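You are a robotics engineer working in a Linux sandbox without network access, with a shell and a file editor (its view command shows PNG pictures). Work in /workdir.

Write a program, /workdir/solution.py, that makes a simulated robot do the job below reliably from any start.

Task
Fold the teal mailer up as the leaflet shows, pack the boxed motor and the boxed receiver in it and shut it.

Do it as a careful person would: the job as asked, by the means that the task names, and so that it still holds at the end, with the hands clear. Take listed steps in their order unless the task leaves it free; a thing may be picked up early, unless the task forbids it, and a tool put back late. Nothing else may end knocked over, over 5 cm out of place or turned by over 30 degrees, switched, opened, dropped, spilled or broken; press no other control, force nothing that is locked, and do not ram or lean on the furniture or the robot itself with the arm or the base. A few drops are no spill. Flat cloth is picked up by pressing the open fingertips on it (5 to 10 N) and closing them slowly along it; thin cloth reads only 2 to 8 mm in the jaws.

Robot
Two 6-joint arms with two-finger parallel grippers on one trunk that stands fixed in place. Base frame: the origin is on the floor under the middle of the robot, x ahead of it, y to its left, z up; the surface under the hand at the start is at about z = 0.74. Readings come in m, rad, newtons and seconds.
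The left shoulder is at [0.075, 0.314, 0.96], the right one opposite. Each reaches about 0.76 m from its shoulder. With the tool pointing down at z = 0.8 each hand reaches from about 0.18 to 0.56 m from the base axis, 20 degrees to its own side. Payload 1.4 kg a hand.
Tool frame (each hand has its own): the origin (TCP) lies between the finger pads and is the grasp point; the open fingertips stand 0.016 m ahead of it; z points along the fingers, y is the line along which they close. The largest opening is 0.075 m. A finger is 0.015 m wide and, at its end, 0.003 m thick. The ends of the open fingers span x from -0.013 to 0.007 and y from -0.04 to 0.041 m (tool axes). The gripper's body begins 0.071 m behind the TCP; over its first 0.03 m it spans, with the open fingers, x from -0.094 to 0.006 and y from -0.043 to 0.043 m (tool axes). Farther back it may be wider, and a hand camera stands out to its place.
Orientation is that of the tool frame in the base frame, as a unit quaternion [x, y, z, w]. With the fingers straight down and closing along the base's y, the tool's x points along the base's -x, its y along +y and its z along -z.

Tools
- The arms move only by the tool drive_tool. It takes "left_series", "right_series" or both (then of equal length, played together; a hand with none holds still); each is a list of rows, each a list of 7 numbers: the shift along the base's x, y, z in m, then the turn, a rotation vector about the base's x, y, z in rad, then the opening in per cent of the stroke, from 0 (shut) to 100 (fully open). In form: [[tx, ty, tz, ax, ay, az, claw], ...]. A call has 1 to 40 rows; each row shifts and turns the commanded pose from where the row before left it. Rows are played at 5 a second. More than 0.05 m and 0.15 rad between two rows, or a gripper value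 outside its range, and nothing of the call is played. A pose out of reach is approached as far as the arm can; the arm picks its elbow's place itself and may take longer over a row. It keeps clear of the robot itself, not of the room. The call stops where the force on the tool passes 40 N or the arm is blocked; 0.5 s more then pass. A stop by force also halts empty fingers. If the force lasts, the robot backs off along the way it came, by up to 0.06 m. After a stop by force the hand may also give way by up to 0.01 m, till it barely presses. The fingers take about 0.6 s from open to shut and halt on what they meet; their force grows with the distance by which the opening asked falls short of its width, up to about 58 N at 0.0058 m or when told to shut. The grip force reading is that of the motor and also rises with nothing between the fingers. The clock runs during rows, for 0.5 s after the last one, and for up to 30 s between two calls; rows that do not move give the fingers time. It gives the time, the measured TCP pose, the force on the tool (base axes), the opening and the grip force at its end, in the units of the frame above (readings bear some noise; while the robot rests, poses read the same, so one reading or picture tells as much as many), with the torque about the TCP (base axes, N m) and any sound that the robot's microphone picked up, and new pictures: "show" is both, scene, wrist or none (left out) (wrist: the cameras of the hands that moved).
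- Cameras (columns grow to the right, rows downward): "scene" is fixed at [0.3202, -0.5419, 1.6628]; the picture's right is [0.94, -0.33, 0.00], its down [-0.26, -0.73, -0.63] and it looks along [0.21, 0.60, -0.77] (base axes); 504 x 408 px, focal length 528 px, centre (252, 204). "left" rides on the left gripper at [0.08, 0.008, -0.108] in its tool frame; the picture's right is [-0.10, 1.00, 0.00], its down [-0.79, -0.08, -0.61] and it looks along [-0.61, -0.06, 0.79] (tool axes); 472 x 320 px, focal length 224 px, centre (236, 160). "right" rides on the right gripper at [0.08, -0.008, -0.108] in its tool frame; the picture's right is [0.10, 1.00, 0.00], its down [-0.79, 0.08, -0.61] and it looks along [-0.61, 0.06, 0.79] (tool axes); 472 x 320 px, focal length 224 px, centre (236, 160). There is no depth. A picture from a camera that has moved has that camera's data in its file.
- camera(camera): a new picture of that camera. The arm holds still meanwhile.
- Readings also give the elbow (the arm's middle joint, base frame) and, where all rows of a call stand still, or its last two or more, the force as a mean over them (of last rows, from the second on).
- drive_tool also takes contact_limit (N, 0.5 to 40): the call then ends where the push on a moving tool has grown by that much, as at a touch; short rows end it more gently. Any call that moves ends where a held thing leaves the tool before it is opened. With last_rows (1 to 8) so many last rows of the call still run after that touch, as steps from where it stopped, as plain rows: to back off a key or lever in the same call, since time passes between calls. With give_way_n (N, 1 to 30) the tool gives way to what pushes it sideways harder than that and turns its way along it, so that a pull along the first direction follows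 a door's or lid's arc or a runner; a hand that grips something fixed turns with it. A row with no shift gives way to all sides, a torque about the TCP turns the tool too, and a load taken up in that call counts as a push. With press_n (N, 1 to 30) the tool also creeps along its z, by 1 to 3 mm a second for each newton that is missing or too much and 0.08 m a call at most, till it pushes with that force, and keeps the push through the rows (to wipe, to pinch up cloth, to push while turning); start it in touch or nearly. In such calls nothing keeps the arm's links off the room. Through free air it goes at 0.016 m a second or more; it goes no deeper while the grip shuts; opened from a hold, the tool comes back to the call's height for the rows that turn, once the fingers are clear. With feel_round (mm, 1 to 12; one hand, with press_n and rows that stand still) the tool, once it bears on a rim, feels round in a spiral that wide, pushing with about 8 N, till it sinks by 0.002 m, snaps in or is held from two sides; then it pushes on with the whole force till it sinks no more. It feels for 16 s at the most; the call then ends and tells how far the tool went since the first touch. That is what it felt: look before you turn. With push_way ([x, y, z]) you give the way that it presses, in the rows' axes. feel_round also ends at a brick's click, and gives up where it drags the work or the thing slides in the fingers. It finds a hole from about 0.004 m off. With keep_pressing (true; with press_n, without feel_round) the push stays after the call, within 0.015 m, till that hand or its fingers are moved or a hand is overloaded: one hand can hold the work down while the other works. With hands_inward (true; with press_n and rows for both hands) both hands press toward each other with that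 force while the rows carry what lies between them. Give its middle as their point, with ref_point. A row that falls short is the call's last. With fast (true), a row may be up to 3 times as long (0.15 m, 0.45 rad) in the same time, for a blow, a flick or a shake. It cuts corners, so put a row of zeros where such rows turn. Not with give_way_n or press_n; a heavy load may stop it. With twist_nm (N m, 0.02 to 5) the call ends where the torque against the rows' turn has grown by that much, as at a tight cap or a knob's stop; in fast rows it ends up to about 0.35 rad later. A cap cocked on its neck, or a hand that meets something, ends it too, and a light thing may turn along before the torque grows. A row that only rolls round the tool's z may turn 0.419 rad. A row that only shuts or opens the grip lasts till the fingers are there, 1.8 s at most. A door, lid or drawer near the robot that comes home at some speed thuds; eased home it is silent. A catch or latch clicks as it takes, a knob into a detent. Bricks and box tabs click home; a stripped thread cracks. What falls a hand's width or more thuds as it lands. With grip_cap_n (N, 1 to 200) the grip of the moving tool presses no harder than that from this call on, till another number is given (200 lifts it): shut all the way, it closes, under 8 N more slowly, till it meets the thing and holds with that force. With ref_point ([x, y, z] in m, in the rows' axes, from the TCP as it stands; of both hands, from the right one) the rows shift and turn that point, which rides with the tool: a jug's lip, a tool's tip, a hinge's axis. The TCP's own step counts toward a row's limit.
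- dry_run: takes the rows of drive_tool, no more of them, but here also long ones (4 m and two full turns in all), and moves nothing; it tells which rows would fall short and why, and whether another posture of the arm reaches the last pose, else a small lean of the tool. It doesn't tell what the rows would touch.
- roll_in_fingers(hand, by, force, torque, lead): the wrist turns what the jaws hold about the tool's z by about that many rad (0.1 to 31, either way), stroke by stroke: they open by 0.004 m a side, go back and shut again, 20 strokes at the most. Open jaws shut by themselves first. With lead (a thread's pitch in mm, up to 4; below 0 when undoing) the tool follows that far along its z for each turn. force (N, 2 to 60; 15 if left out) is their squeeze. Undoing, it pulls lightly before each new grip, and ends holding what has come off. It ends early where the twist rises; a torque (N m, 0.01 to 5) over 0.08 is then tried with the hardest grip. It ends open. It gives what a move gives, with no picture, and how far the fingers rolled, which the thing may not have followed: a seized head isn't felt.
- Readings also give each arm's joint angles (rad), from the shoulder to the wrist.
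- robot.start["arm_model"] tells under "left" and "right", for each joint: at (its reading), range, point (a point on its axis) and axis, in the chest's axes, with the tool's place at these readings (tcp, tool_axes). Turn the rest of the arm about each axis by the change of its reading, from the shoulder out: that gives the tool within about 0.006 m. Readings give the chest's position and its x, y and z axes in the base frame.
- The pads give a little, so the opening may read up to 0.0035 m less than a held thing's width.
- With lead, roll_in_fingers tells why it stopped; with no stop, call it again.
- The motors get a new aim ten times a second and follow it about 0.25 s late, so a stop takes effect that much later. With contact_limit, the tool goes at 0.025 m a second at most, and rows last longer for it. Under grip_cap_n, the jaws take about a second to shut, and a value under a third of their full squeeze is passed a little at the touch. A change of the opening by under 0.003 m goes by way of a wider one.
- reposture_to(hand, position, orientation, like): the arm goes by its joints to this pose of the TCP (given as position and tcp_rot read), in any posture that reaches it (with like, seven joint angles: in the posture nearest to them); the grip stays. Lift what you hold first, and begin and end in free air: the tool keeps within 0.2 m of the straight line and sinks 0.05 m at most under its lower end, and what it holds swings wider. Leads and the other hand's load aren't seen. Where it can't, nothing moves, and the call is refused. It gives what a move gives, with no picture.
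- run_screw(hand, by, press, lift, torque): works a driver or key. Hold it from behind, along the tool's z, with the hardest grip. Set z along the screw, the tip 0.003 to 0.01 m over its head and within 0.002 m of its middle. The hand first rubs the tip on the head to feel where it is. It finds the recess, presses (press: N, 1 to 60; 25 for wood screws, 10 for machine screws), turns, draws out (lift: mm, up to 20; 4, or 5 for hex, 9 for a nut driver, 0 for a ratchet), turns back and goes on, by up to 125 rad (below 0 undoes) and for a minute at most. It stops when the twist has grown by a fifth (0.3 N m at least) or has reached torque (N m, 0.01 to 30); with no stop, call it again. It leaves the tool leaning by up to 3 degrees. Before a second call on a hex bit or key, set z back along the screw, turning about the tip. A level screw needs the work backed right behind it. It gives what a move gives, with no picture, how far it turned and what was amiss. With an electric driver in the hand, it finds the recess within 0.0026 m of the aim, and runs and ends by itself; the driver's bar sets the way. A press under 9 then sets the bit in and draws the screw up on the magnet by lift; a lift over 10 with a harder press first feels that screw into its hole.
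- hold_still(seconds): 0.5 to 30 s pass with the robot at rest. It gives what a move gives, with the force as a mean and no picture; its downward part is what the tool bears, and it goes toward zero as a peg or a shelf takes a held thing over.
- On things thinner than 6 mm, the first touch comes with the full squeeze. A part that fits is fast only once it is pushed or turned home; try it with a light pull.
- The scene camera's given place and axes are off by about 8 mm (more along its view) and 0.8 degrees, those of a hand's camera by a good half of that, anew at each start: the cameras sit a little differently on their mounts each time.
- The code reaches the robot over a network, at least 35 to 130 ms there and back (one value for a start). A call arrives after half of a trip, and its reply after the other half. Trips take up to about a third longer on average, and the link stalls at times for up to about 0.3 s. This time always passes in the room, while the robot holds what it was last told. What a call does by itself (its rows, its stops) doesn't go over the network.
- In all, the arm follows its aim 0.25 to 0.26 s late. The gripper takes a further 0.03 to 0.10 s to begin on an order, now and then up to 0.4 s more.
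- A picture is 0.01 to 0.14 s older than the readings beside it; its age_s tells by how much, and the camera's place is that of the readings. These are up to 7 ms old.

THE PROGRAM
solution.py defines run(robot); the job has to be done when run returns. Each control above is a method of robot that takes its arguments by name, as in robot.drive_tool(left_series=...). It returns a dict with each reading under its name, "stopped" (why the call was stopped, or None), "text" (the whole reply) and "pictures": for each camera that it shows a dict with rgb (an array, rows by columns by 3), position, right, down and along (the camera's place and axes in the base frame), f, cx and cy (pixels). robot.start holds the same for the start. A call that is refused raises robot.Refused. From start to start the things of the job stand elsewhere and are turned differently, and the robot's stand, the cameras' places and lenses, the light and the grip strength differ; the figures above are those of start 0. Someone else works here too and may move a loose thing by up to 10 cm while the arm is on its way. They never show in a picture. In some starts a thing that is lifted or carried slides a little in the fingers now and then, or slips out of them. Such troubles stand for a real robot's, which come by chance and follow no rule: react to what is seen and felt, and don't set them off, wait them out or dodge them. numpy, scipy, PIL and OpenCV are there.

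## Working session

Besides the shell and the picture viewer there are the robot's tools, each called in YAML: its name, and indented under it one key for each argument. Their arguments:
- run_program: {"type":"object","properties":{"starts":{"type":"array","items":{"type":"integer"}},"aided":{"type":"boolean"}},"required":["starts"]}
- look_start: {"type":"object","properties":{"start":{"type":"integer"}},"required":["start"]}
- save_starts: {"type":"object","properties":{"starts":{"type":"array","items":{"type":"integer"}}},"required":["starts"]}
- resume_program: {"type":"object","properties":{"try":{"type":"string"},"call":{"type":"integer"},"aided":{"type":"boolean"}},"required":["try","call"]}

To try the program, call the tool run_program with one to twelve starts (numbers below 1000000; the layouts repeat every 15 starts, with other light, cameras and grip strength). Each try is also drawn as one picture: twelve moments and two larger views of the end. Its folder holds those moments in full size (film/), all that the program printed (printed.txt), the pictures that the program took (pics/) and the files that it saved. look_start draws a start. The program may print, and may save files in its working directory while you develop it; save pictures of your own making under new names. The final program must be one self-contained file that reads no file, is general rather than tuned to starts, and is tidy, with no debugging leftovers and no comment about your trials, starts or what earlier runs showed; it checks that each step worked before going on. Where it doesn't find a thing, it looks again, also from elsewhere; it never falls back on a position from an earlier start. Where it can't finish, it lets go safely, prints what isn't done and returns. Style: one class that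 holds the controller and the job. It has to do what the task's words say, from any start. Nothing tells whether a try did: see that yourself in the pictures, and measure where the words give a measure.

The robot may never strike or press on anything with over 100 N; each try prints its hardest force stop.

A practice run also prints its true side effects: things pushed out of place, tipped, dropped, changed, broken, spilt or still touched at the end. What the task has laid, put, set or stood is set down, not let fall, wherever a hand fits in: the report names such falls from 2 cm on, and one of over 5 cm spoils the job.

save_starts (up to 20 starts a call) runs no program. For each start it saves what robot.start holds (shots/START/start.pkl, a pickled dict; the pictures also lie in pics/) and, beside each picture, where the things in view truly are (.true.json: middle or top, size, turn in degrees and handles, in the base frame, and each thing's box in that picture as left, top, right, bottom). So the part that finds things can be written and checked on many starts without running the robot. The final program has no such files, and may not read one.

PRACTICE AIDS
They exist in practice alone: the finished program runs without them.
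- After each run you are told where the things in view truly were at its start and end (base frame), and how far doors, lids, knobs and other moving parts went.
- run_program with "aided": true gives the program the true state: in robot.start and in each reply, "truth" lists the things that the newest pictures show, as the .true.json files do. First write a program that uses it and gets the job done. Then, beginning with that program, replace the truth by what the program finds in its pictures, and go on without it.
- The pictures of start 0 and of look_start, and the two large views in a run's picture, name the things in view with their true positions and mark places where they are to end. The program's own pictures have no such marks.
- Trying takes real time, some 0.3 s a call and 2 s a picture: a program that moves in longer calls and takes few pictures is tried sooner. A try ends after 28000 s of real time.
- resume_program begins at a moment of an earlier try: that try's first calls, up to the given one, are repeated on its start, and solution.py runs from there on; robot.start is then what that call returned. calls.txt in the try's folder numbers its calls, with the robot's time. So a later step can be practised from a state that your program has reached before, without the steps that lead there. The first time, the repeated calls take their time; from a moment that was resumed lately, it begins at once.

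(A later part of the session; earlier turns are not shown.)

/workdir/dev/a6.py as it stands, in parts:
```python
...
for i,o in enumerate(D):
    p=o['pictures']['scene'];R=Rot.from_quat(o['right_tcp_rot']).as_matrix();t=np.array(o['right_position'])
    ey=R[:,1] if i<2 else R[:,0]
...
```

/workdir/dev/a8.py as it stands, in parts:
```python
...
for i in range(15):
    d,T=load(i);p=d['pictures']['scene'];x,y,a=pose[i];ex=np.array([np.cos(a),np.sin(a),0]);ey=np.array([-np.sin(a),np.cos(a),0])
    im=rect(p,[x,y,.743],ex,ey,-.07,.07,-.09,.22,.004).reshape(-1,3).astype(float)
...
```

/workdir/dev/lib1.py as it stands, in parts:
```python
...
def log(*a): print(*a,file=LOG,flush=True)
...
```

View /workdir/pics/a.png

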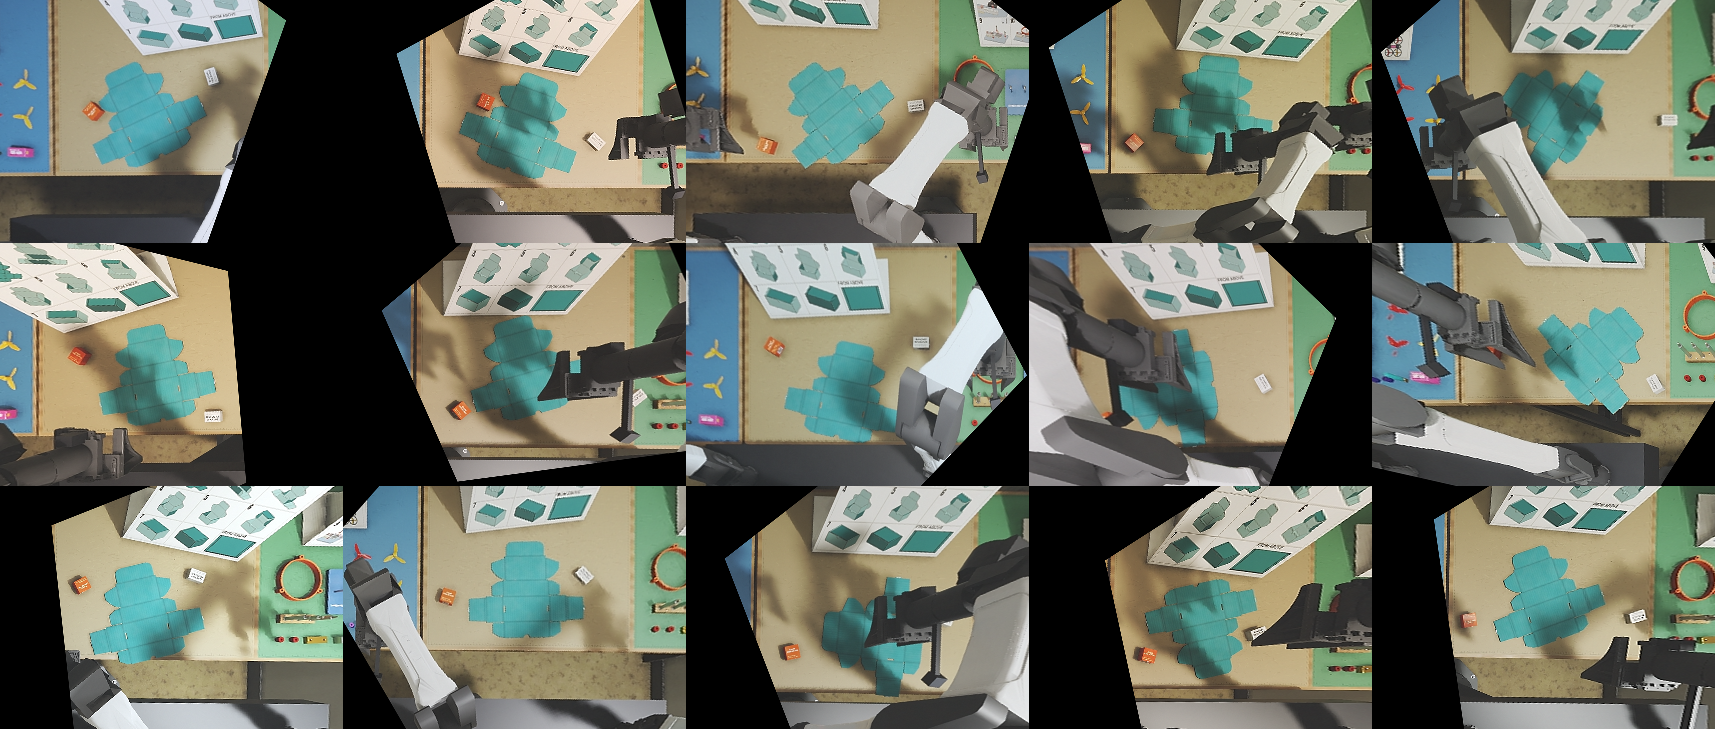

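```bash
mkdir -p /workdir/src; cd /workdir/src; cat > 0_head.py <<'E'
"""Fold a roll-end mailer, pack two boxed parts in it and shut it.

Lengths are in mm and forces in N. The mailer's frame has its origin under the middle of its
floor, x to the right-hand wall, y to the lid and z up. Moves are written for the right hand
(side +1) and mirrored for the left one (side -1). A tool pose is that of the fingertips.
"""
from types import SimpleNamespace

import cv2
import numpy as np
from scipy.ndimage import map_coordinates
from scipy.optimize import least_squares
from scipy.spatial.transform import Rotation

RIGHT, LEFT = 1, -1
HANDS = {RIGHT: 'right', LEFT: 'left'}
TABLE = 740.0
CARD = 3.0
TIP_AHEAD = 16.0
STROKE = 75.0
X, Y, Z = np.eye(3)

JOINTS = [0, 1, 3, 4, 5, 6]
STIFFNESS = np.array([80, 80, 80, 10, 10, 10]) * 1e3
FRICTION = np.array([4.5, 12, 9.5, 8, 7.5, 7]) * 1e-3
# Spread of the arm's errors: joint zeros, joint gains, sag, place of the base, camera mount.
ERROR_SPREAD = np.r_[[.05] * 6, [.015] * 6, .003, .003, .015, .015, [4] * 3, [.005] * 3,
                     [5] * 3, [.01] * 3]
USUAL_POSTURE = np.array([.4, .8, 1.3, .8, 1.57, 0])
# One finger's cross-sections: distance behind the tip, least x, thickness.
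FINGER = np.array([(0, -7, 2.5), (21, -26, 8), (33, -40, 13), (45, -60, 22), (54, -82, 28),
                   (62, -100, 28)])
TIP_CORNER = np.array([5.5, 1.3, 0])

# The flat blank. Each panel: parent, direction away from its crease, place of the crease, outline.
BLANK = {
    'floor': (None, None, 0, [(-83.2, -44.5), (83.2, -44.5), (83.2, 44.5), (-83.2, 44.5)]),
    'front': ('floor', -Y, 44.5, [(80, -44.5), (-80, -44.5), (-80, -100.1), (-10.7, -100.1),
                                  (-7.6, -92.4), (0, -89.3), (7.6, -92.4), (10.7, -100.1),
                                  (80, -100.1)]),
    'back': ('floor', Y, 44.5, [(-80, 44.5), (80, 44.5), (80, 101.3), (-80, 101.3)]),
    'lid': ('back', Y, 101.3, [(-72, 101.3), (72, 101.3), (72, 187.1), (-72, 187.1)]),
    'tuck': ('lid', Y, 187.1, [(-66.4, 187.1), (66.4, 187.1), (66.4, 220), (61.8, 229.2),
                               (52, 237.5), (-52, 237.5), (-61.8, 229.2), (-66.4, 220)]),
}
for _s in HANDS:
    for _name, _parent, _crease, _outline in [
        ('front ear', 'front', 80, [(80, -98.3), (95, -97.1), (119, -82.6), (119, -52),
                                    (115, -47.5), (80, -47.5)]),
        ('back ear', 'back', 80, [(80, 47.5), (115, 47.5), (119, 52), (119, 82.6), (95, 97.1),
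                                  (80, 98.3)]),
        ('wing', 'lid', 72, [(72, 105), (78, 105.5), (88, 109.2), (98, 115.2), (109.2, 127),
                             (118.8, 141), (118.8, 164), (72, 179.3)]),
        ('outer', 'floor', 83.2, [(83.2, -45.6), (140.2, -45.6), (140.2, 45.6), (83.2, 45.6)]),
        ('top', ('outer', _s), 140.2, [(140.2, -41.6), (147.1, -41.3), (147.1, 41.3),
                                       (140.2, 41.6)]),
        ('inner', ('top', _s), 147.1, [(147.1, -41.3), (200, -38.7), (200, 38.7), (147.1, 41.3)]),
    ]:
        BLANK[_name, _s] = (_parent, _s * X, _crease, [(_s * x, y) for x, y in _outline[::_s]])
PANELS = list(BLANK)


class Failed(Exception):
    """A step did not work."""


def frame(rotation=np.eye(3), place=(0, 0, 0)):
    result = np.eye(4)
    result[:3, :3], result[:3, 3] = rotation, place
    return result


def spin(vector):
    """Rotation matrix of a rotation vector."""
    return cv2.Rodrigues(np.asarray(vector, float))[0]


def turn(axis, degrees):
    return spin(np.asarray(axis) * np.radians(degrees))


def turn_between(start, end):
    """Rotation vector that takes one frame's axes to another's."""
    return Rotation.from_matrix(end[:3, :3] @ start[:3, :3].T).as_rotvec()


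def hinge(axis, point, radians):
    rotation = spin(axis * radians)
    return frame(rotation, point - rotation @ point)


def carry(pose, points):
    return np.asarray(points, float) @ pose[:3, :3].T + pose[:3, 3]


def nudge(pose, twist):
    """A pose shifted by twist[:3] and turned about its own origin by twist[3:]."""
    return frame(spin(twist[3:]) @ pose[:3, :3], pose[:3, 3] + twist[:3])


def twist_between(start, end):
    return np.r_[end[:3, 3] - start[:3, 3], turn_between(start, end)]


def attitude(tilt, heading, yaw, skew=0):
    """Axes of the right tool: its camera yawed from the front to the right, its tip tilted
    towards a heading (0 to the lid, 90 to the left), and a last turn about the closing line."""
    return (turn(turn(Z, heading) @ X, tilt) @ turn(Z, yaw + 90) @ np.diag([-1., 1, -1])
            @ turn(Y, skew))


def wrap(degrees, period=360):
    return (degrees + period / 2) % period - period / 2


class MailerJob:
    """The controller of both arms, the cameras' model of the mailer, and the job's steps."""

    def __init__(self, robot):
        self.robot = robot
        self.reading = robot.start
        self.arms = {side: self.new_arm(side) for side in HANDS}
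        self.scene_error = np.zeros(6)
        self.state = np.zeros(2 + len(PANELS))
        self.spread = np.diag(np.r_[400, 400, .01, [1e-6] * (len(PANELS) - 1)])
        self.build_blank()

E
cat > 1_arm.py <<'E'
    # ---- The arms' geometry ----

    def new_arm(self, side):
        model = self.reading['arm_model'][HANDS[side]]
        chest = np.array(self.reading['chest position']) * 1e3
        axes = np.array(model['axis'])[JOINTS]
        tool = frame(Rotation.from_matrix(np.array(model['tool_axes']).T).as_matrix(),
                     np.array(model['tcp']) * 1e3 + chest) @ frame(place=TIP_AHEAD * Z)
        arm = SimpleNamespace(
            side=side, name=HANDS[side], zero=np.array(model['at'])[JOINTS], tool=tool,
            limits=np.array(model['range'])[JOINTS], axes=axes / np.linalg.norm(axes, axis=1)[:, None],
            points=np.array(model['point'])[JOINTS] * 1e3 + chest, errors=np.zeros(len(ERROR_SPREAD)),
            local=np.zeros(6), way=np.zeros(6), load=np.zeros(6), force=np.zeros(3))
        arm.opening = min(STROKE, self.reading[arm.name + '_gripper_width'] * 1e3)
        self.read_arm(arm)
        arm.aim, arm.wanted = arm.read, arm.joints
        arm.goal = self.true_pose(arm, arm.joints)
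        arm.mount = np.linalg.inv(arm.read) @ self.given_camera(self.reading['pictures'][arm.name])
        return arm

    def read_arm(self, arm):
        reading = self.reading
        arm.read = frame(Rotation.from_quat(reading[arm.name + '_tcp_rot']).as_matrix(),
                         np.array(reading[arm.name + '_position']) * 1e3) @ frame(place=TIP_AHEAD * Z)
        arm.joints = self.solve(arm, arm.read, np.array(reading[arm.name + '_joint angles'])[JOINTS])[0]
        arm.width = reading[arm.name + '_gripper_width'] * 1e3

    @staticmethod
    def chain(arm, joints):
        """The ideal arm's tip pose, with a point on each joint's axis and those axes."""
        pose, points, axes = np.eye(4), [], []
        for axis, point, angle in zip(arm.axes, arm.points, joints - arm.zero):
            points.append(carry(pose, point))
            axes.append(pose[:3, :3] @ axis)
            pose = pose @ hinge(axis, point, angle)
        return pose @ arm.tool, np.array(points), np.array(axes)

    def levers(self, arm, joints):
        """How the tip moves with each joint."""
        pose, points, axes = self.chain(arm, joints)
        return np.cross(axes, pose[:3, 3] - points)

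    def solve(self, arm, target, joints):
        """The ideal arm's joint angles for a tip pose, and how far they fall short of it."""
        scale = np.r_[1, 1, 1, 200, 200, 200]
        for _ in range(50):
            pose, points, axes = self.chain(arm, joints)
            miss = twist_between(pose, target) * scale
            if np.linalg.norm(miss) < .01:
                break
            slope = np.hstack([np.cross(axes, pose[:3, 3] - points), 200 * axes]).T
            step = np.linalg.solve(slope.T @ slope + 10 * np.eye(6), slope.T @ miss)
            joints = joints + step * min(1, .4 / np.abs(step).max())
        return joints, np.linalg.norm(miss)

    def joint_errors(self, arm, joints, errors):
        """By how much the joints truly stand off their readings."""
        pose, points, axes = self.chain(arm, joints)
        masses = [(1.5, (points[1] + points[2]) / 2), (1, (points[2] + points[3]) / 2),
                  (.5, (points[3] + points[4]) / 2), (1.2, carry(pose, (-35, 0, -130)))]
        sag = [sum(axes[j] @ np.cross(place - points[j], -9.81e-3 * mass * Z)
                   for mass, place in masses[j - 1:]) for j in range(1, 5)]
        return errors[:6] + errors[6:12] * (joints - USUAL_POSTURE) + np.r_[0, errors[12:16] * sag, 0]

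    @staticmethod
    def base_error(errors):
        middle = frame(place=(400, 0, TABLE))
        return nudge(middle, errors[16:22]) @ np.linalg.inv(middle)

    def true_pose(self, arm, joints, errors=None):
        errors = arm.errors if errors is None else errors
        pose = self.chain(arm, joints + self.joint_errors(arm, joints, errors))[0]
        return nudge(self.base_error(errors) @ pose, arm.local)

    def joints_for(self, arm, pose, near):
        """The readings at which the tip truly has this pose."""
        ideal = np.linalg.inv(self.base_error(arm.errors)) @ nudge(pose, -arm.local)
        true, miss = self.solve(arm, ideal, near)
        joints = true - self.joint_errors(arm, true, arm.errors)
        joints = true - self.joint_errors(arm, joints, arm.errors)
        if miss > .5 or (joints < arm.limits[:, 0] + .03).any() or (joints > arm.limits[:, 1] - .03).any():
            self.log('UNREACH', arm.name, carry(np.linalg.inv(self.mailer()), pose[:3, 3]), joints, miss)  #D
            raise Failed(f'the {arm.name} hand cannot reach its place')
        return joints

    def tip(self, side):
        """Where the fingertips are, in the mailer's frame as the right hand would have it."""
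        arm = self.arms[side]
        place = self.true_pose(arm, arm.joints)[:3, 3]
        return carry(np.linalg.inv(self.mailer()), place) * (side, 1, 1)

    # ---- Motion ----

    def at(self, side, place, axes, opening=0, push=(0, 0, 0), origin=None):
        """A waypoint from its right-handed description in the mailer's (or another) frame."""
        origin = self.mailer() if origin is None else origin
        mirror = np.diag([side, 1., 1])
        pose = origin @ frame(mirror @ axes @ np.diag([1., side, 1]), mirror @ place)
        return SimpleNamespace(pose=pose, opening=opening, push=origin[:3, :3] @ mirror @ push)

    def plan(self, arm, waypoints, pace, release):
        """Rows through the waypoints that allow for the joints' friction and for the push."""
        steps, last = [], SimpleNamespace(pose=arm.goal, opening=arm.opening, push=arm.force)
        for point in waypoints:
            twist = twist_between(last.pose, point.pose)
            length = max(np.linalg.norm(twist[:3]) / pace, np.linalg.norm(twist[3:]) / min(.12, pace / 150),
                         np.linalg.norm(point.push - last.push) / 3, 1)
            shares = np.linspace(0, 1, int(np.ceil(length - .01)) + 1)[1:]
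            if point is waypoints[-1] and np.linalg.norm(twist[:3]) / len(shares) > 8:
                shares = np.r_[shares[:-1], 1 - np.array([.4, .12, 0]) / len(shares)]
            steps += [(nudge(last.pose, twist * share), point.opening,
                       last.push + (point.push - last.push) * share) for share in shares]
            last = point
        after = SimpleNamespace(**vars(arm))
        rows = []
        for count, (pose, opening, push) in enumerate(steps, 1):
            joints = self.joints_for(arm, pose, after.wanted)
            after.way = np.clip(after.way + (joints - after.wanted) / .002, -1, 1)
            if release:
                after.load = arm.load * max(0, 1 - count / min(3, len(steps)))
            lead = FRICTION * after.way + after.load + self.levers(arm, joints) @ push / STIFFNESS
            aim = self.chain(arm, joints + lead)[0]
            twist = twist_between(*(pose @ frame(place=-TIP_AHEAD * Z) for pose in (after.aim, aim)))
            parts = int(max(np.linalg.norm(twist[:3]) / 49, np.linalg.norm(twist[3:]) / .148)) + 1
            rows += [[*(twist[:3] / 1e3 / parts), *(twist[3:] / parts), opening / STROKE * 100]] * parts
            after.aim, after.wanted, after.goal, after.opening, after.force = aim, joints, pose, opening, push
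        return rows, after

    def move(self, paths, pace=35, release=True, **options):
        """Take one or both hands through waypoints at `pace` mm a row."""
        plans = {side: self.plan(self.arms[side], path, pace, release) for side, path in paths.items()}
        count = max(len(rows) for rows, _ in plans.values())
        series = {}
        for side, (rows, after) in plans.items():
            rows += [[0] * 6 + rows[-1][6:]] * (count - len(rows))
            series[after.name + '_series'] = np.array(rows, float).tolist()
            vars(self.arms[side]).update(vars(after))
        for first in range(0, count, 40):
            self.reading = self.robot.drive_tool(
                **{name: rows[first:first + 40] for name, rows in series.items()}, **options)
            self.calls += 1  #D
            for arm in self.arms.values():
                self.read_arm(arm)
            self.trace(paths)  #D
            if self.reading['stopped'] or 'approached as far' in self.reading['text']:
                for side in paths:
                    self.start_afresh(self.arms[side])
                raise Failed('an arm was stopped on its way')

    def start_afresh(self, arm):
        """After a stop the robot aims at where the hand is."""
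        arm.aim, arm.wanted, arm.goal = arm.read, arm.joints, self.true_pose(arm, arm.joints)
        arm.way, arm.load, arm.force = np.zeros(6), np.zeros(6), np.zeros(3)

    def felt(self, side):
        """The force that the tip exerts, from how far the joints trail their aims (base axes)."""
        arm = self.arms[side]
        trail = self.solve(arm, arm.aim, arm.joints)[0] - arm.joints - FRICTION * arm.way
        return np.linalg.lstsq(self.levers(arm, arm.joints) / (STIFFNESS * FRICTION)[:, None],
                               trail / FRICTION, rcond=None)[0]

    def make_up(self, side, limit=6):
        """Lead the joints by what they now lag, as long as that takes no more than `limit` N."""
        arm = self.arms[side]
        lag = arm.wanted - arm.joints
        arm.way = np.where(np.abs(lag) > .004, np.clip(arm.way + np.sign(lag) * 1.3, -1, 1), arm.way)
        load = arm.load + lag
        force = np.linalg.lstsq(self.levers(arm, arm.joints) / (STIFFNESS * FRICTION)[:, None],
                                load / FRICTION, rcond=None)[0]
        arm.load = load * min(1, limit / max(np.linalg.norm(force), 1e-6))

    def lag(self, side):
        arm = self.arms[side]
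        return np.linalg.norm(self.true_pose(arm, arm.joints)[:3, 3] - arm.goal[:3, 3])

    def settle(self, *sides, within=1.5):
        """Bring hands that are in free air onto their goals."""
        for _ in range(3):
            off = [side for side in sides if self.lag(side) > within]
            if not off:
                return
            for side in off:
                self.make_up(side, 3)
            self.move({side: [self.here(side)] for side in off}, release=False)

    def here(self, side, shift=(0, 0, 0), opening=None):
        """The hand's present goal as a waypoint, shifted along the base's axes."""
        arm = self.arms[side]
        return SimpleNamespace(pose=frame(place=shift) @ arm.goal, push=np.zeros(3),
                               opening=arm.opening if opening is None else opening)

    def follow(self, side, waypoints, pace=8, limit=6):
        """Push through waypoints one by one, making up for what the card holds the tip back."""
        for point in waypoints:
            self.move({side: [point]}, pace, release=False)
            self.make_up(side, limit)

E
cat > 2_see.py <<'E'
    # ---- The mailer's model ----

    def build_blank(self):
        """A map of the flat blank's panels, and points along their edges."""
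        self.panel_map = np.zeros((720, 840), np.uint8)
        points, normals, owners = [], [], []
        for index, (_, _, _, outline) in enumerate(BLANK.values()):
            outline = np.array(outline, float)
            cv2.fillPoly(self.panel_map, [np.int32(((outline + (210, 110)) * 2 - .5) * 8)], index + 1, shift=3)
            for start, end in zip(outline, np.roll(outline, -1, 0)):
                length = np.linalg.norm(end - start)
                count = int(length / 4)
                points += [start + (end - start) * (k + .5) / count for k in range(count)]
                normals += [np.array([end[1] - start[1], start[0] - end[0], 0]) / length] * count
                owners += [index] * count
        self.edge_points, self.edge_normals, self.edge_owners = map(np.array, (points, normals, owners))
        self.edge_is_cut = self.panel_at(self.edge_points + self.edge_normals[:, :2]) == 0
        self.rides_on = np.eye(len(PANELS), dtype=bool)
        for index, (parent, *_) in enumerate(BLANK.values()):
            if parent:
                self.rides_on[index] |= self.rides_on[PANELS.index(parent)]

    def panel_at(self, points):
        cells = np.clip((points + (210, 110)) * 2, 0, (839, 719)).astype(int)
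        return self.panel_map[cells[..., 1], cells[..., 0]]

    def mailer(self, state=None):
        """The state holds the mailer's x, y and yaw, then the angle of each crease."""
        x, y, yaw = (self.state if state is None else state)[:3]
        return frame(spin(Z * yaw), (x, y, TABLE))

    def angle(self, panel):
        return np.degrees(self.state[2 + PANELS.index(panel)])

    def expect(self, panel, degrees, doubt):
        """Note where a crease should now stand, give or take `doubt` degrees."""
        index = 2 + PANELS.index(panel)
        self.state[index] = np.radians(degrees)
        self.spread[index], self.spread[:, index] = 0, 0
        self.spread[index, index] = np.radians(doubt) ** 2

    def panel_frames(self, state):
        """For each panel: where its flat coordinates lie, its crease's axis and a point on that."""
        frames, axes, pivots = [self.mailer(state)], [Z], [self.mailer(state)[:3, 3]]
        for (parent, away, crease, _), angle in zip(list(BLANK.values())[1:], state[3:]):
            held_by, axis, pivot = frames[PANELS.index(parent)], np.cross(away, Z), away * crease + Z * CARD / 2
            frames.append(held_by @ hinge(axis, pivot, angle))
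            axes.append(held_by[:3, :3] @ axis)
            pivots.append(carry(held_by, pivot))
        return np.array(frames), np.array(axes), np.array(pivots)

    def depths(self, frames, eye, targets):
        """Where the rays from the eye meet each panel, as a share of the way to their targets."""
        result = np.full((len(frames), len(targets)), np.inf)
        for index, pose in enumerate(frames):
            start, rays = (eye - pose[:3, 3]) @ pose[:3, :3], (targets - eye) @ pose[:3, :3]
            for face in (0, CARD):
                share = (face - start[2]) / np.where(np.abs(rays[:, 2]) < 1e-6, 1e-6, rays[:, 2])
                hit = (share > 0) & (self.panel_at(start[:2] + rays[:, :2] * share[:, None]) == index + 1)
                result[index, hit] = np.minimum(result[index, hit], share[hit])
        return result

    # ---- Pictures ----

    @staticmethod
    def given_camera(picture):
        axes = np.array([picture[key] for key in ('right', 'down', 'along')]).T
        return frame(Rotation.from_matrix(axes).as_matrix(), np.array(picture['position']) * 1e3)

    def wrist_camera(self, arm, tip, errors):
        return tip @ nudge(arm.mount, errors[22:])

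    def take(self, side):
        """A view from a hand's camera, or with side 0 from the scene camera."""
        name = HANDS.get(side, 'scene')
        reply = self.robot.camera(camera=name)
        picture = reply['pictures'][name]
        self.calls += 1  #D
        self.keep_truth(reply)  #D
        rgb = picture['rgb'].astype(np.float32)
        red, green, blue = np.moveaxis(rgb, 2, 0)
        teal = (np.clip(((green - red) / (green + red + 10) - .06) / .14, 0, 1)
                * np.clip((.14 - np.abs((blue - green) / (blue + green + 10) + .01)) / .04, 0, 1))
        view = SimpleNamespace(side=side, rgb=rgb, teal=teal, tint=green - red, focal=picture['f'],
                               centre=np.array([picture['cx'], picture['cy']]) - .5)
        if side:
            arm = self.arms[side]
            arm.local = np.zeros(6)
            tip = self.true_pose(arm, arm.joints)
            view.joints, view.pivot = arm.joints, tip[:3, 3]
            view.camera, view.doubt = self.wrist_camera(arm, tip, arm.errors), np.r_[[1.2] * 3, [.004] * 3]
        else:
            given = self.given_camera(picture)
            view.pivot = given[:3, 3]
            view.camera, view.doubt = nudge(given, self.scene_error), np.r_[[1] * 3, [.001] * 3]
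        view.twist = np.zeros(6)
        view.hidden = self.robot_mask(view)
        return view

    @staticmethod
    def camera_of(view):
        pivot = frame(place=view.pivot)
        return nudge(pivot, view.twist) @ np.linalg.inv(pivot) @ view.camera

    def project(self, view, points):
        local = carry(np.linalg.inv(self.camera_of(view)), points)
        return view.centre + view.focal * local[..., :2] / np.maximum(local[..., 2:], 5)

    def on_level(self, view, pixels, height):
        """The points at a height over the table that these pixels show."""
        camera = self.camera_of(view)
        rays = np.c_[(pixels - view.centre) / view.focal, np.ones(len(pixels))] @ camera[:3, :3].T
        return camera[:3, 3] + rays * ((TABLE + height - camera[2, 3]) / np.minimum(rays[:, 2], -1e-3))[:, None]

    @staticmethod
    def hand_shape(width):
        """Convex pieces of a hand, by their corners in the tip's frame."""
        def block(*spans):
            return np.stack(np.meshgrid(*spans), -1).reshape(-1, 3)
        pieces = [block((-102, 7), (-47, 47), (-102, -62)), block((-74, -14), (-30, 30), (-215, -100)),
                  block((-100, 7), (-28 - width / 2, 28 + width / 2), (-76, -62))]
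        for sign in (1, -1):
            cuts = [block((least, 6), sign * (width / 2 + np.array([0, thick])), [-behind])
                    for behind, least, thick in FINGER]
            pieces += [np.vstack(pair) for pair in zip(cuts, cuts[1:])]
        return pieces + [block((-15, 75), (-13, 13), (-144, -134)), block((72, 106), (-20, 20), (-152, -120))]

    def robot_mask(self, view):
        """The part of a picture that the robot may cover."""
        mask = np.zeros(view.teal.shape, np.uint8)
        cube = np.stack(np.meshgrid(*[(-1, 1)] * 3), -1).reshape(-1, 3)
        to_camera = np.linalg.inv(view.camera)
        for side, arm in self.arms.items():
            tip = self.true_pose(arm, arm.joints)
            pieces = [carry(tip, piece) for piece in self.hand_shape(arm.width)]
            if side == view.side:
                pieces = pieces[:-2]
            else:
                points = self.chain(arm, arm.joints)[1]
                pieces += [np.vstack([a + 36 * cube, b + 36 * cube]) for a, b in zip(points, points[1:])]
            for piece in pieces:
                piece = piece[carry(to_camera, piece)[:, 2] > 10]
                if len(piece) > 2:
                    pixels = np.clip(self.project(view, piece), -3000, 3000).astype(np.int32)
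                    cv2.fillConvexPoly(mask, cv2.convexHull(pixels), 1)
        return cv2.dilate(mask, np.ones((7, 7), np.uint8))

    @staticmethod
    def sample(image, pixels, outside=0):
        return map_coordinates(image, [pixels[..., 1], pixels[..., 0]], order=1, cval=outside)

    def visible_edges(self, view, state):
        """The edge points that should show in a view as a step from teal to another colour."""
        frames, axes, pivots = self.panel_frames(state)
        eye = self.camera_of(view)[:3, 3]
        poses = frames[self.edge_owners]
        upper = np.einsum('ni,ni->n', eye - poses[:, :3, 3], poses[:, :3, 2]) > CARD / 2
        points = np.einsum('nij,nj->ni', poses[:, :3, :3], np.c_[self.edge_points, CARD * upper]) + poses[:, :3, 3]
        normals = np.einsum('nij,nj->ni', poses[:, :3, :3], self.edge_normals)
        pixels = self.project(view, points)
        keep = np.flatnonzero(self.sample(view.hidden, pixels, 1) == 0)
        points, normals, pixels, faces = points[keep], normals[keep], pixels[keep], poses[keep, :3, 2]
        along = self.project(view, points + np.cross(faces, normals)) - pixels
        across = along[:, ::-1] * (1, -1) / np.maximum(np.linalg.norm(along, axis=1), 1e-6)[:, None]
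        zoom = np.einsum('ni,ni->n', self.project(view, points + normals) - pixels, across)
        across *= np.sign(zoom)[:, None]
        back = points + faces * np.where(upper[keep], -CARD, CARD)[:, None]
        rim = np.einsum('ni,ni->n', self.project(view, back) - pixels, across)
        distance = np.linalg.norm(points - eye, axis=1)
        camera = self.camera_of(view)
        outward = across @ camera[:3, :2].T * (distance / view.focal)[:, None]
        inside, outside = np.split(self.depths(frames, eye, np.vstack(
            [points - 1.5 * outward, points + (2 + np.maximum(rim, 0))[:, None] * outward])), 2, axis=1)
        owners = self.edge_owners[keep]
        own = inside[owners, np.arange(len(keep))]
        cut = self.edge_is_cut[keep]
        usable = (np.isfinite(own) & (inside.min(0) > own - 1 / distance) & (np.abs(zoom) > .1)
                  & np.where(cut, (rim > 1.2) & (outside.min(0) > 1) | np.isinf(outside.min(0)),
                             (rim < 0) & np.isinf(outside.min(0))))
        return SimpleNamespace(points=points[usable], pixels=pixels[usable], across=across[usable],
                               owners=owners[usable], axes=axes, pivots=pivots)

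    def find_steps(self, view, edges, reach):
        """For each edge point, how far off the nearest clear step lies and how clear it is."""
        span = int(min(30, 2.5 * reach.max() + 2))
        offsets = np.arange(-span - 2, span + 2.1, .5)
        line = edges.pixels[:, None] + edges.across[:, None] * offsets[:, None]
        teal, tint = self.sample(view.teal, line, np.nan), self.sample(view.tint, line)
        teal[self.sample(view.hidden, line) > 0] = np.nan
        step = np.nan_to_num(np.minimum(teal[:, :-8], teal[:, 1:-7] + .3) - np.minimum(teal[:, 6:-2], teal[:, 8:]))
        step *= np.clip((tint[:, 3:-5] - tint[:, 5:-3]) / (.25 * np.abs(tint[:, :-8]) + 3), 0, 2) / 4 + .5
        rows = np.arange(len(step))
        best = np.argmax(step * np.exp(-.5 * (offsets[4:-4] / (1.5 * reach[:, None] + 1.5)) ** 2), axis=1)
        window = np.minimum.accumulate(tint[rows[:, None], best[:, None] + np.arange(9)][:, 1:], axis=1)
        share = (window - window[:, -1:]) / (window[:, :1] - window[:, -1:] + 1e-3)
        return offsets[best] + .25 + share.sum(1) / 2, np.clip((step[rows, best] - .2) / .4, 0, 1)

    def edge_slopes(self, view, edges):
        """How each edge point moves across its edge with the state and with the camera."""
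        camera = self.camera_of(view)
        local = carry(np.linalg.inv(camera), edges.points)
        pull = np.c_[edges.across, -np.einsum('ni,ni->n', edges.across, local[:, :2]) / local[:, 2]]
        pull = pull * (view.focal / local[:, 2:]) @ camera[:3, :3].T
        swing = np.cross(edges.axes, edges.points[:, None] - edges.pivots)
        by_state = np.c_[pull[:, :2], np.einsum('nki,ni->nk', swing, pull) * self.rides_on[edges.owners]]
        return by_state, -np.c_[pull, np.cross(edges.points - view.pivot, pull)]

    def fit(self, views, state, spread, start=None, widths=(12, 8, 5, 3, 2, 1.2, .8, .8)):
        """Fit the model's edges to the views. Gives the state, its spread and the share of edges found."""
        size = len(state)
        prior = np.diag(np.r_[np.zeros(size), np.concatenate([view.doubt ** 2 for view in views])])
        prior[:size, :size] = spread
        mean = np.r_[state, np.zeros(6 * len(views))]
        guess = np.r_[state if start is None else start, np.concatenate([view.twist for view in views])]
        for width in widths:
            matrix = np.linalg.inv(prior)
            vector = matrix @ (mean - guess)
            found, sought = np.zeros((2, len(PANELS)))
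            for number, view in enumerate(views):
                edges = view.edges = self.visible_edges(view, guess[:size])
                if not len(edges.points):
                    continue
                slopes = np.zeros((len(edges.points), len(guess)))
                slopes[:, :size], slopes[:, size + 6 * number:][:, :6] = self.edge_slopes(view, edges)
                reach = np.clip(np.sqrt(np.einsum('ni,ij,nj->n', slopes, prior, slopes)), .8, width)
                misses, clear = self.find_steps(view, edges, reach)
                weights = clear / (1 + (misses / reach) ** 2) ** 2 / (reach + .4) ** 2
                matrix += slopes.T @ (slopes * weights[:, None])
                vector += slopes.T @ (weights * misses)
                view.hits = (clear > .3) & (np.abs(misses) < 1.5)
                found += np.bincount(edges.owners, view.hits, len(PANELS))
                sought += np.bincount(edges.owners, minlength=len(PANELS))
            guess = guess + np.linalg.solve(matrix, vector)
            for view, twist in zip(views, guess[size:].reshape(-1, 6)):
                view.twist = twist
        return SimpleNamespace(state=guess[:size], spread=np.linalg.inv(matrix)[:size, :size], found=found,
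                               sought=sought, share=found.sum() / max(sought.sum(), 30),
                               certainty=matrix[size:, size:])

    def silhouette(self, view, state):
        mask = np.zeros(view.teal.shape, np.uint8)
        to_camera = np.linalg.inv(self.camera_of(view))
        for pose, (*_, outline) in zip(self.panel_frames(state)[0], BLANK.values()):
            points = carry(pose, np.c_[outline, np.full(len(outline), CARD / 2)])
            points = points[carry(to_camera, points)[:, 2] > 10]
            if len(points) > 2:
                cv2.fillPoly(mask, [np.int32(np.clip(self.project(view, points), -3000, 3000) * 8)], 1, shift=3)
        return mask

    def from_above(self, view, image, middle, half, cell):
        """An image redrawn as a map of the table about `middle`, rows along x and columns along y."""
        ticks = np.arange(-half, half + 1, cell)
        grid = np.stack(np.meshgrid(middle[0] + ticks, middle[1] + ticks, [TABLE + CARD], indexing='ij'), -1)
        pixels = self.project(view, grid[:, :, 0]).astype(np.float32)
        return cv2.remap(image.astype(np.float32), pixels[..., 0], pixels[..., 1], cv2.INTER_LINEAR)

    def search(self, views, state, half, yaws):
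        """The state with the place and yaw at which the mailer best covers the teal in the views."""
        cell, size = 4, 252
        maps = [self.from_above(view, (2 * view.teal - 1) * (1 - view.hidden), state, half + size, cell)
                for view in views]
        best = (-np.inf, state)
        for yaw in yaws:
            trial = np.r_[state[:2], state[2] + np.radians(yaw), state[3:]]
            score = 0
            for view, evidence in zip(views, maps):
                if state[3:].any():
                    shape = self.from_above(view, self.silhouette(view, trial), state, size, cell)
                else:
                    ticks = np.arange(-size, size + 1, cell)
                    flat = np.stack(np.meshgrid(ticks, ticks, indexing='ij'), -1) @ spin(Z * trial[2])[:2, :2]
                    shape = np.float32(self.panel_at(flat) > 0)
                score = score + cv2.matchTemplate(evidence, shape, cv2.TM_CCORR)
            trial[:2] += np.array(np.unravel_index(np.argmax(score), score.shape)) * cell - half
            best = max(best, (score.max(), trial), key=lambda pair: pair[0])
        return best[1]

E
cat > 9_tail.py <<'E'

def run(robot):
    MailerJob(robot).run()
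E
```

```text
(no output)
```

```bash
cd /workdir/src; cat > 3_cal.py <<'E'
    # ---- Learning the arms' and cameras' errors from the flat blank ----

    def sight(self, view, rough):
        """Place a hand's camera against the flat blank, for the calibration."""
        view.doubt = np.r_[[15] * 3, [.05] * 3] if rough else np.r_[[5] * 3, [.02] * 3]
        still = np.eye(len(self.state)) * 1e-10
        state = self.search([view], self.state, 60, range(-9, 10, 3)) if rough else self.state
        fit = self.fit([view], state, still, widths=(16, 12, 8, 8, 5, 5, 3, 2, 1.2, .8, .8))
        self.log('sight', view.side, fit.share, fit.sought.sum(), view.twist[:3], view.twist[3:] * 1e3)  #D
        if fit.share > .75 and fit.found.sum() > 70:
            noise = np.linalg.inv(fit.certainty) + np.diag(np.r_[[.7] * 3, [.0025] * 3] ** 2)
            self.sightings[-1].append((view.side, view.joints, np.linalg.cholesky(np.linalg.inv(noise)).T,
                                       np.linalg.inv(self.mailer(state)) @ self.camera_of(view)))

    def tip_corners(self, width):
        return np.array([(TIP_CORNER + Y * width / 2) * (1, sign, 1) for sign in (1, -1)])

    def find_fingertips(self, side, views):
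        """The pixels of both open fingertips, in what the views of a hand have in common."""
        arm, view = self.arms[side], views[0]
        colours = np.array([each.rgb[..., ::2] - each.rgb[..., 1:2] for each in views])
        colourful = np.median(np.linalg.norm(colours, axis=3), axis=0)
        local = carry(np.linalg.inv(arm.mount), self.tip_corners(arm.width))
        found = []
        for guess in view.centre + view.focal * local[:, :2] / local[:, 2:]:
            corner = np.int32(guess) - (30, 30)
            patch = cv2.resize(colourful[corner[1]:, corner[0]:][:70, :60], None, fx=4, fy=4)
            grey = np.uint8(patch < (np.percentile(patch, 3) + np.percentile(patch, 60)) / 2)
            _, labels, stats, _ = cv2.connectedComponentsWithStats(cv2.morphologyEx(grey, cv2.MORPH_OPEN, np.ones((3, 3))))
            if len(stats) < 2:
                return None
            rows, columns = np.nonzero(labels == 1 + np.argmax(stats[1:, cv2.CC_STAT_AREA]))
            found.append(corner + np.array([columns[rows < rows.min() + 8].mean() + .5, rows.min()]) / 4 - .5)
        found = np.array(found)
        self.log('tips', side, found.ravel())  #D
        return (found - view.centre) / view.focal, arm.width

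    def solve_errors(self):
        """The arms' errors, and the blank's places, that explain all sightings best."""
        count = len(ERROR_SPREAD)

        def misfit(values):
            errors = dict(zip(HANDS, values[:2 * count].reshape(2, -1) * ERROR_SPREAD))
            terms = [values[:2 * count]]
            for place, sightings in zip(values[2 * count:].reshape(-1, 3), self.sightings):
                for side, joints, weight, camera in sightings:
                    arm = self.arms[side]
                    seen = self.mailer(place) @ camera @ np.linalg.inv(self.wrist_camera(arm, np.eye(4), errors[side]))
                    terms.append(weight @ twist_between(self.true_pose(arm, joints, errors[side]), seen))
            for side, (rays, width) in self.fingertips.items():
                camera = self.wrist_camera(self.arms[side], np.eye(4), errors[side])
                local = carry(np.linalg.inv(camera), self.tip_corners(width))
                terms.append((local[:, :2] / local[:, 2:] - rays).ravel() / .0015)
            return np.concatenate(terms)

        start = np.concatenate([arm.errors / ERROR_SPREAD for arm in self.arms.values()] + self.blank_places)
        best = least_squares(misfit, start, loss='soft_l1', f_scale=2, x_scale='jac', ftol=1e-3, max_nfev=12)
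        for arm, errors in zip(self.arms.values(), best.x[:2 * count].reshape(2, -1)):
            arm.errors = errors * ERROR_SPREAD
            arm.goal = self.true_pose(arm, arm.wanted)
        self.blank_places = list(best.x[2 * count:].reshape(-1, 3))
        self.state[:3] = self.blank_places[-1]
        self.log('solved', np.sqrt(np.mean(best.fun[2 * count:] ** 2)), np.sqrt(np.mean(best.fun[:2 * count] ** 2)), best.fun[-8:], self.state[:2], np.degrees(self.state[2]))  #D

E
cat > dev.py <<'E'
    # ---- development ----
    calls = 0
    truth = {}
    out = None

    def log(self, *a):
        if MailerJob.out is None:
            MailerJob.out = open('log.txt', 'w')
        f = lambda v: np.array2string(v, precision=1, suppress_small=True, max_line_width=200) if isinstance(v, np.ndarray) else (f'{v:.2f}' if isinstance(v, float) else str(v))
        print(self.calls, *map(f, a), file=MailerJob.out, flush=True)

    def keep_truth(self, reply):
        for t in reply.get('truth') or []:
            self.truth[t['name']] = dict(t, call=self.calls)

    def true_angles(self, since):
        out = {}
        for p in PANELS[1:]:
            n = p if isinstance(p, str) else HANDS[p[1]] + ' ' + p[0]
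            n = n.replace('wing', 'lid wing').replace('top', 'wall top').replace('outer', 'outer wall').replace('inner', 'inner wall')
            n = {'front': 'front wall', 'back': 'back wall', 'tuck': 'tuck flap'}.get(n, n)
            t = self.truth.get('teal mailer ' + n)
            if t and t['call'] > since:
                out[p] = t['now']
        return out

    @staticmethod
    def short(p):
        return p if isinstance(p, str) else 'RL'[p[1] < 0] + ''.join(w[0] for w in p[0].split())

    def trace(self, paths):
        M = self.mailer()
        for side in paths:
            arm = self.arms[side]
            mirror = np.array([side, 1, 1])
            err = (self.true_pose(arm, arm.joints)[:3, 3] - arm.goal[:3, 3]) @ M[:3, :3] * mirror
            ex = [l[:90] for l in self.reading['text'].split('\n') if not l.startswith(('left_', 'right_', 'left joints', 'right joints', 'time_s', 'chest', 'stops so far'))]
            self.log(' ', arm.name[0], self.tip(side), 'e', err, 'F', self.felt(side) @ M[:3, :3] * mirror, 'w%.0f' % arm.width, *ex)

    def mark(self, name):
        import pickle
        d = {k: v for k, v in vars(self).items() if k not in ('robot', 'reading', 'panel_map', 'edge_points', 'edge_normals', 'edge_owners', 'edge_is_cut')}
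        pickle.dump(d, open(f'mark_{name}.pkl', 'wb'))
        self.log('MARK', name, 't=%.0f' % self.reading['time_s'])

    def overlay(self, view, state, name):
        im = cv2.resize(np.uint8(255 * (view.rgb / 255) ** .8), None, fx=2, fy=2, interpolation=cv2.INTER_CUBIC)
        if hasattr(view, 'hits') and len(view.hits) == len(view.edges.points):
            for p, h in zip(self.visible_edges(view, state).pixels if 0 else view.edges.pixels, view.hits):
                cv2.circle(im, tuple(np.int32((p * 2 + .5) * 8)), 8, (255, 255, 0) if h else (255, 0, 0), -1, shift=3)
        cv2.drawContours(im, cv2.findContours(cv2.resize(view.hidden, None, fx=2, fy=2), cv2.RETR_LIST, cv2.CHAIN_APPROX_SIMPLE)[0], -1, (120, 120, 255))
        cv2.imwrite(name, im[..., ::-1])

E
cat > /workdir/src/mk.py <<'E'
#!/usr/bin/env python3
"""mk.py final | mk.py [exp.py] [RUN mark]"""
import sys,glob,base64,zlib,os,pickle
os.chdir('/workdir/src');a=sys.argv[1:]
parts=sorted(glob.glob('[0-8]*_*.py'));body=''.join(open(p).read() for p in parts)
if a==['final']:
    s=''.join(l for l in (body+open('9_tail.py').read()).splitlines(True) if not l.rstrip().endswith('#D'))
else:
    s=body+open('dev.py').read()
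    if a and a[0].endswith('.py'): s+='\n'+open('x/'+a.pop(0)).read()
    else: s+='\ndef exp(job): job.run()\n'
    if a:
        d=glob.glob(f'/workdir/runs/{a[0]}*')[0];raw=open(f'{d}/mark_{a[1]}.pkl','rb').read()
        s+=f'''
def run(robot):
    import pickle,zlib,base64
    job=MailerJob.__new__(MailerJob);vars(job).update(pickle.loads(zlib.decompress(base64.b64decode({base64.b64encode(zlib.compress(raw))!r}))))
    job.robot,job.reading=robot,robot.start;job.build_blank()
    for arm in job.arms.values(): job.read_arm(arm)
    exp(job)
'''
        print('resume',d[9:],pickle.loads(raw)['calls'])
    else: s+='\ndef run(robot):\n    exp(MailerJob(robot))\n'
open(os.environ.get('OUT','/workdir/solution.py'),'w').write(s)
E
chmod +x mk.py; mkdir -p x; cat > /workdir/dev/t1.py <<'E'
import os,sys,pickle,time,numpy as np
os.system('OUT=/tmp/sol.py /workdir/src/mk.py');sys.path.insert(0,'/tmp');os.chdir('/tmp')
from sol import *
MailerJob.out=sys.stdout
pose=pickle.load(open('/workdir/dev/poses.pkl','rb'))
for s in map(int,sys.argv[1:]):
    C=pickle.load(open(f'/workdir/runs/013_start{s}/calib.pkl','rb'))
    class R:
        start=C[0]
        def camera(self,camera): return job.reading
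    job=MailerJob(R());job.state[:3]=[400,0,0]
    def setr(o):
        job.reading=o
        for a in job.arms.values(): job.read_arm(a)
    setr(C[1]);t=time.time();v=job.take(0);job.state=job.search([v],job.state,240,range(0,360,6));print(job.state[:3],pose[s],time.time()-t)
    job.sightings=[[]];job.blank_places=[job.state[:3]];job.fingertips={};V={1:[],-1:[]}
    for i,o in enumerate(C[2:]):
        setr(o)
        for side in HANDS:
            v=job.take(side);job.sight(v,i<2)
            if job.arms[side].width>70:
                V[side].append(v)
                if len(V[side])==5: job.fingertips[side]=job.find_fingertips(side,V[side])
            if i in(3,5):job.overlay(v,job.state,f'/tmp/o{i}{side}.png')
        if i in(0,1,4,14): t=time.time();job.solve_errors();print(time.time()-t)
    for a in job.arms.values(): print((a.errors/ERROR_SPREAD).round(1))
    v=job.take(1)
im=[cv2.imread(f'/tmp/o{i}{s}.png') for i in (3,5) for s in(1,-1)];cv2.imwrite('/workdir/pics/a.png',np.vstack([np.hstack(im[:2]),np.hstack(im[2:])]))
E
cd /workdir/dev; python3 t1.py 11
```

```text
[472.         -36.           4.71238898] [ 0.485      -0.05       -1.53588974] 0.41133832931518555
2 sight 1 0.97 252.00 [-1.9  4.4 -6. ] [  6.3 -28.2  16.5]
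3 sight -1 0.98 191.00 [  8.6 -10.2  -4.8] [ 15.1  51.  -16.5]
3 solved 3.36 0.60 [-11.3  -0.5   0.5  -0.2   0.4   0.3   2.4   0.2] [479.1 -60.8] 270.72
2.515895128250122
4 sight 1 0.98 184.00 [-18.1  -3.    0.6] [ -4.5 -43.  -52.8]
5 sight -1 0.99 187.00 [ 5.4 -0.8 -3.3] [ 9.7 -3.6 -5.8]
5 solved 0.55 0.62 [-0.1  0.1  0.1 -0.6 -0.7  0.5 -0.8  0.1] [481.  -58.5] 271.53
4.4666502475738525
6 sight 1 0.99 200.00 [ 1.3 -1.7  0.1] [ 10.1  -8.1 -10.8]
7 sight -1 0.99 198.00 [ 0.4 -1.9  0.3] [ 0.2  1.9 -1.5]
8 sight 1 0.98 167.00 [ 0.3 -1.5 -0. ] [ -1.1  -5.7 -18.4]
9 sight -1 0.99 214.00 [-0.8 -2.5  0.5] [ 1.2  6.  -3.8]
10 sight 1 0.98 219.00 [ 0.9 -2.4 -1.4] [  3.3  -3.3 -16.4]
11 sight -1 0.99 166.00 [-1.3 -3.1  0.4] [ 2.2  2.7 -3.2]
11 solved 0.87 0.50 [-0.2 -0.8 -0.5 -0.8 -0.2  0.2 -0.6 -0.2] [486.6 -35.6] 273.93
11.807291030883789
12 sight 1 0.99 147.00 [-1.1  0.3  0.1] [-1.5 -8.3  4.4]
13 sight -1 0.98 228.00 [ 1.3 -0.1 -0.3] [-3.6 -1.3 -1.6]
14 sight 1 0.98 194.00 [-1.  -1.1 -0.8] [-0.8 -1.8  2.1]
15 sight -1 0.98 187.00 [-0.4 -1.2  0. ] [ 1.9  1.3 -3.6]
16 sight 1 0.99 180.00 [-0.   0.2  0.5] [-4.9 -5.3  5.1]
17 sight -1 1.00 167.00 [-2.6  0.3 -0.2] [8.6 4.  2. ]
18 sight 1 0.96 231.00 [ 0.9 -1.4 -0.4] [ 7.4  9.9 -5.7]
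19 sight -1 0.94 199.00 [-0.8  2.8 -1. ] [4.3 0.9 5.2]
20 sight 1 0.98 227.00 [0.  1.2 0.6] [2.5 5.7 0.5]
21 sight -1 0.99 143.00 [-0.   1.7 -0.8] [-1.1 -1.1  3.2]
22 sight 1 0.99 217.00 [-1.6 -0.6 -2. ] [2.9 4.  6.1]
23 sight -1 0.97 120.00 [-1.6 -1.  -1.3] [-0.9  1.6  1.2]
24 sight 1 0.99 248.00 [-0.9  0.4 -0.8] [ 1.2 -4.1  9. ]
25 sight -1 1.00 216.00 [-0.3  0.7 -0.1] [1.7 5.8 3.5]
26 sight 1 0.99 156.00 [-0.3 -0.3 -0.7] [-3.  -7.9  6.8]
27 sight -1 0.98 265.00 [ 0.3 -1.5  1.8] [ 0.1 -7.2 -1. ]
28 sight 1 0.99 176.00 [ 0.5 -0.   0.4] [-2.6 -7.9 -0.2]
29 sight -1 0.97 224.00 [ 1.4 -0.   0.9] [ 0.1 -5.2 -0.5]
30 sight 1 0.99 194.00 [-0.3 -1.7 -0.2] [-2.3 -5.4 -2.8]
30 tips 1 [302.5 140.2 170.9 129. ]
31 sight -1 0.99 158.00 [ 0.   1.  -0.4] [-0.4 -2.8  1.6]
31 tips -1 [299.  128.2 177.8 139.2]
31 solved 0.91 0.63 [-0.6 -0.2  0.5  0.1 -0.4  0.5  0.3 -0.2] [485.9 -35.5] 273.50
34.553258657455444
[ 0.5 -0.3  0.5 -1.3 -0.   1.3 -0.6 -0.3 -0.6 -0.7 -0.7 -0.3  0.   0.4
  0.1 -0.  -0.2  0.1  0.5 -0.6 -0.9 -0.1 -0.8  0.1  2.4 -0.3 -1.1 -0.2]
[-0.8  0.   0.2  0.8 -0.2  0.3 -1.1  0.  -0.5 -0.1 -0.2 -0.4 -0.3  0.3
  0.9  0.2  0.2 -0.1 -1.   1.  -0.7  0.   0.   0.   0.2  0.3 -0.2  0.7]
```

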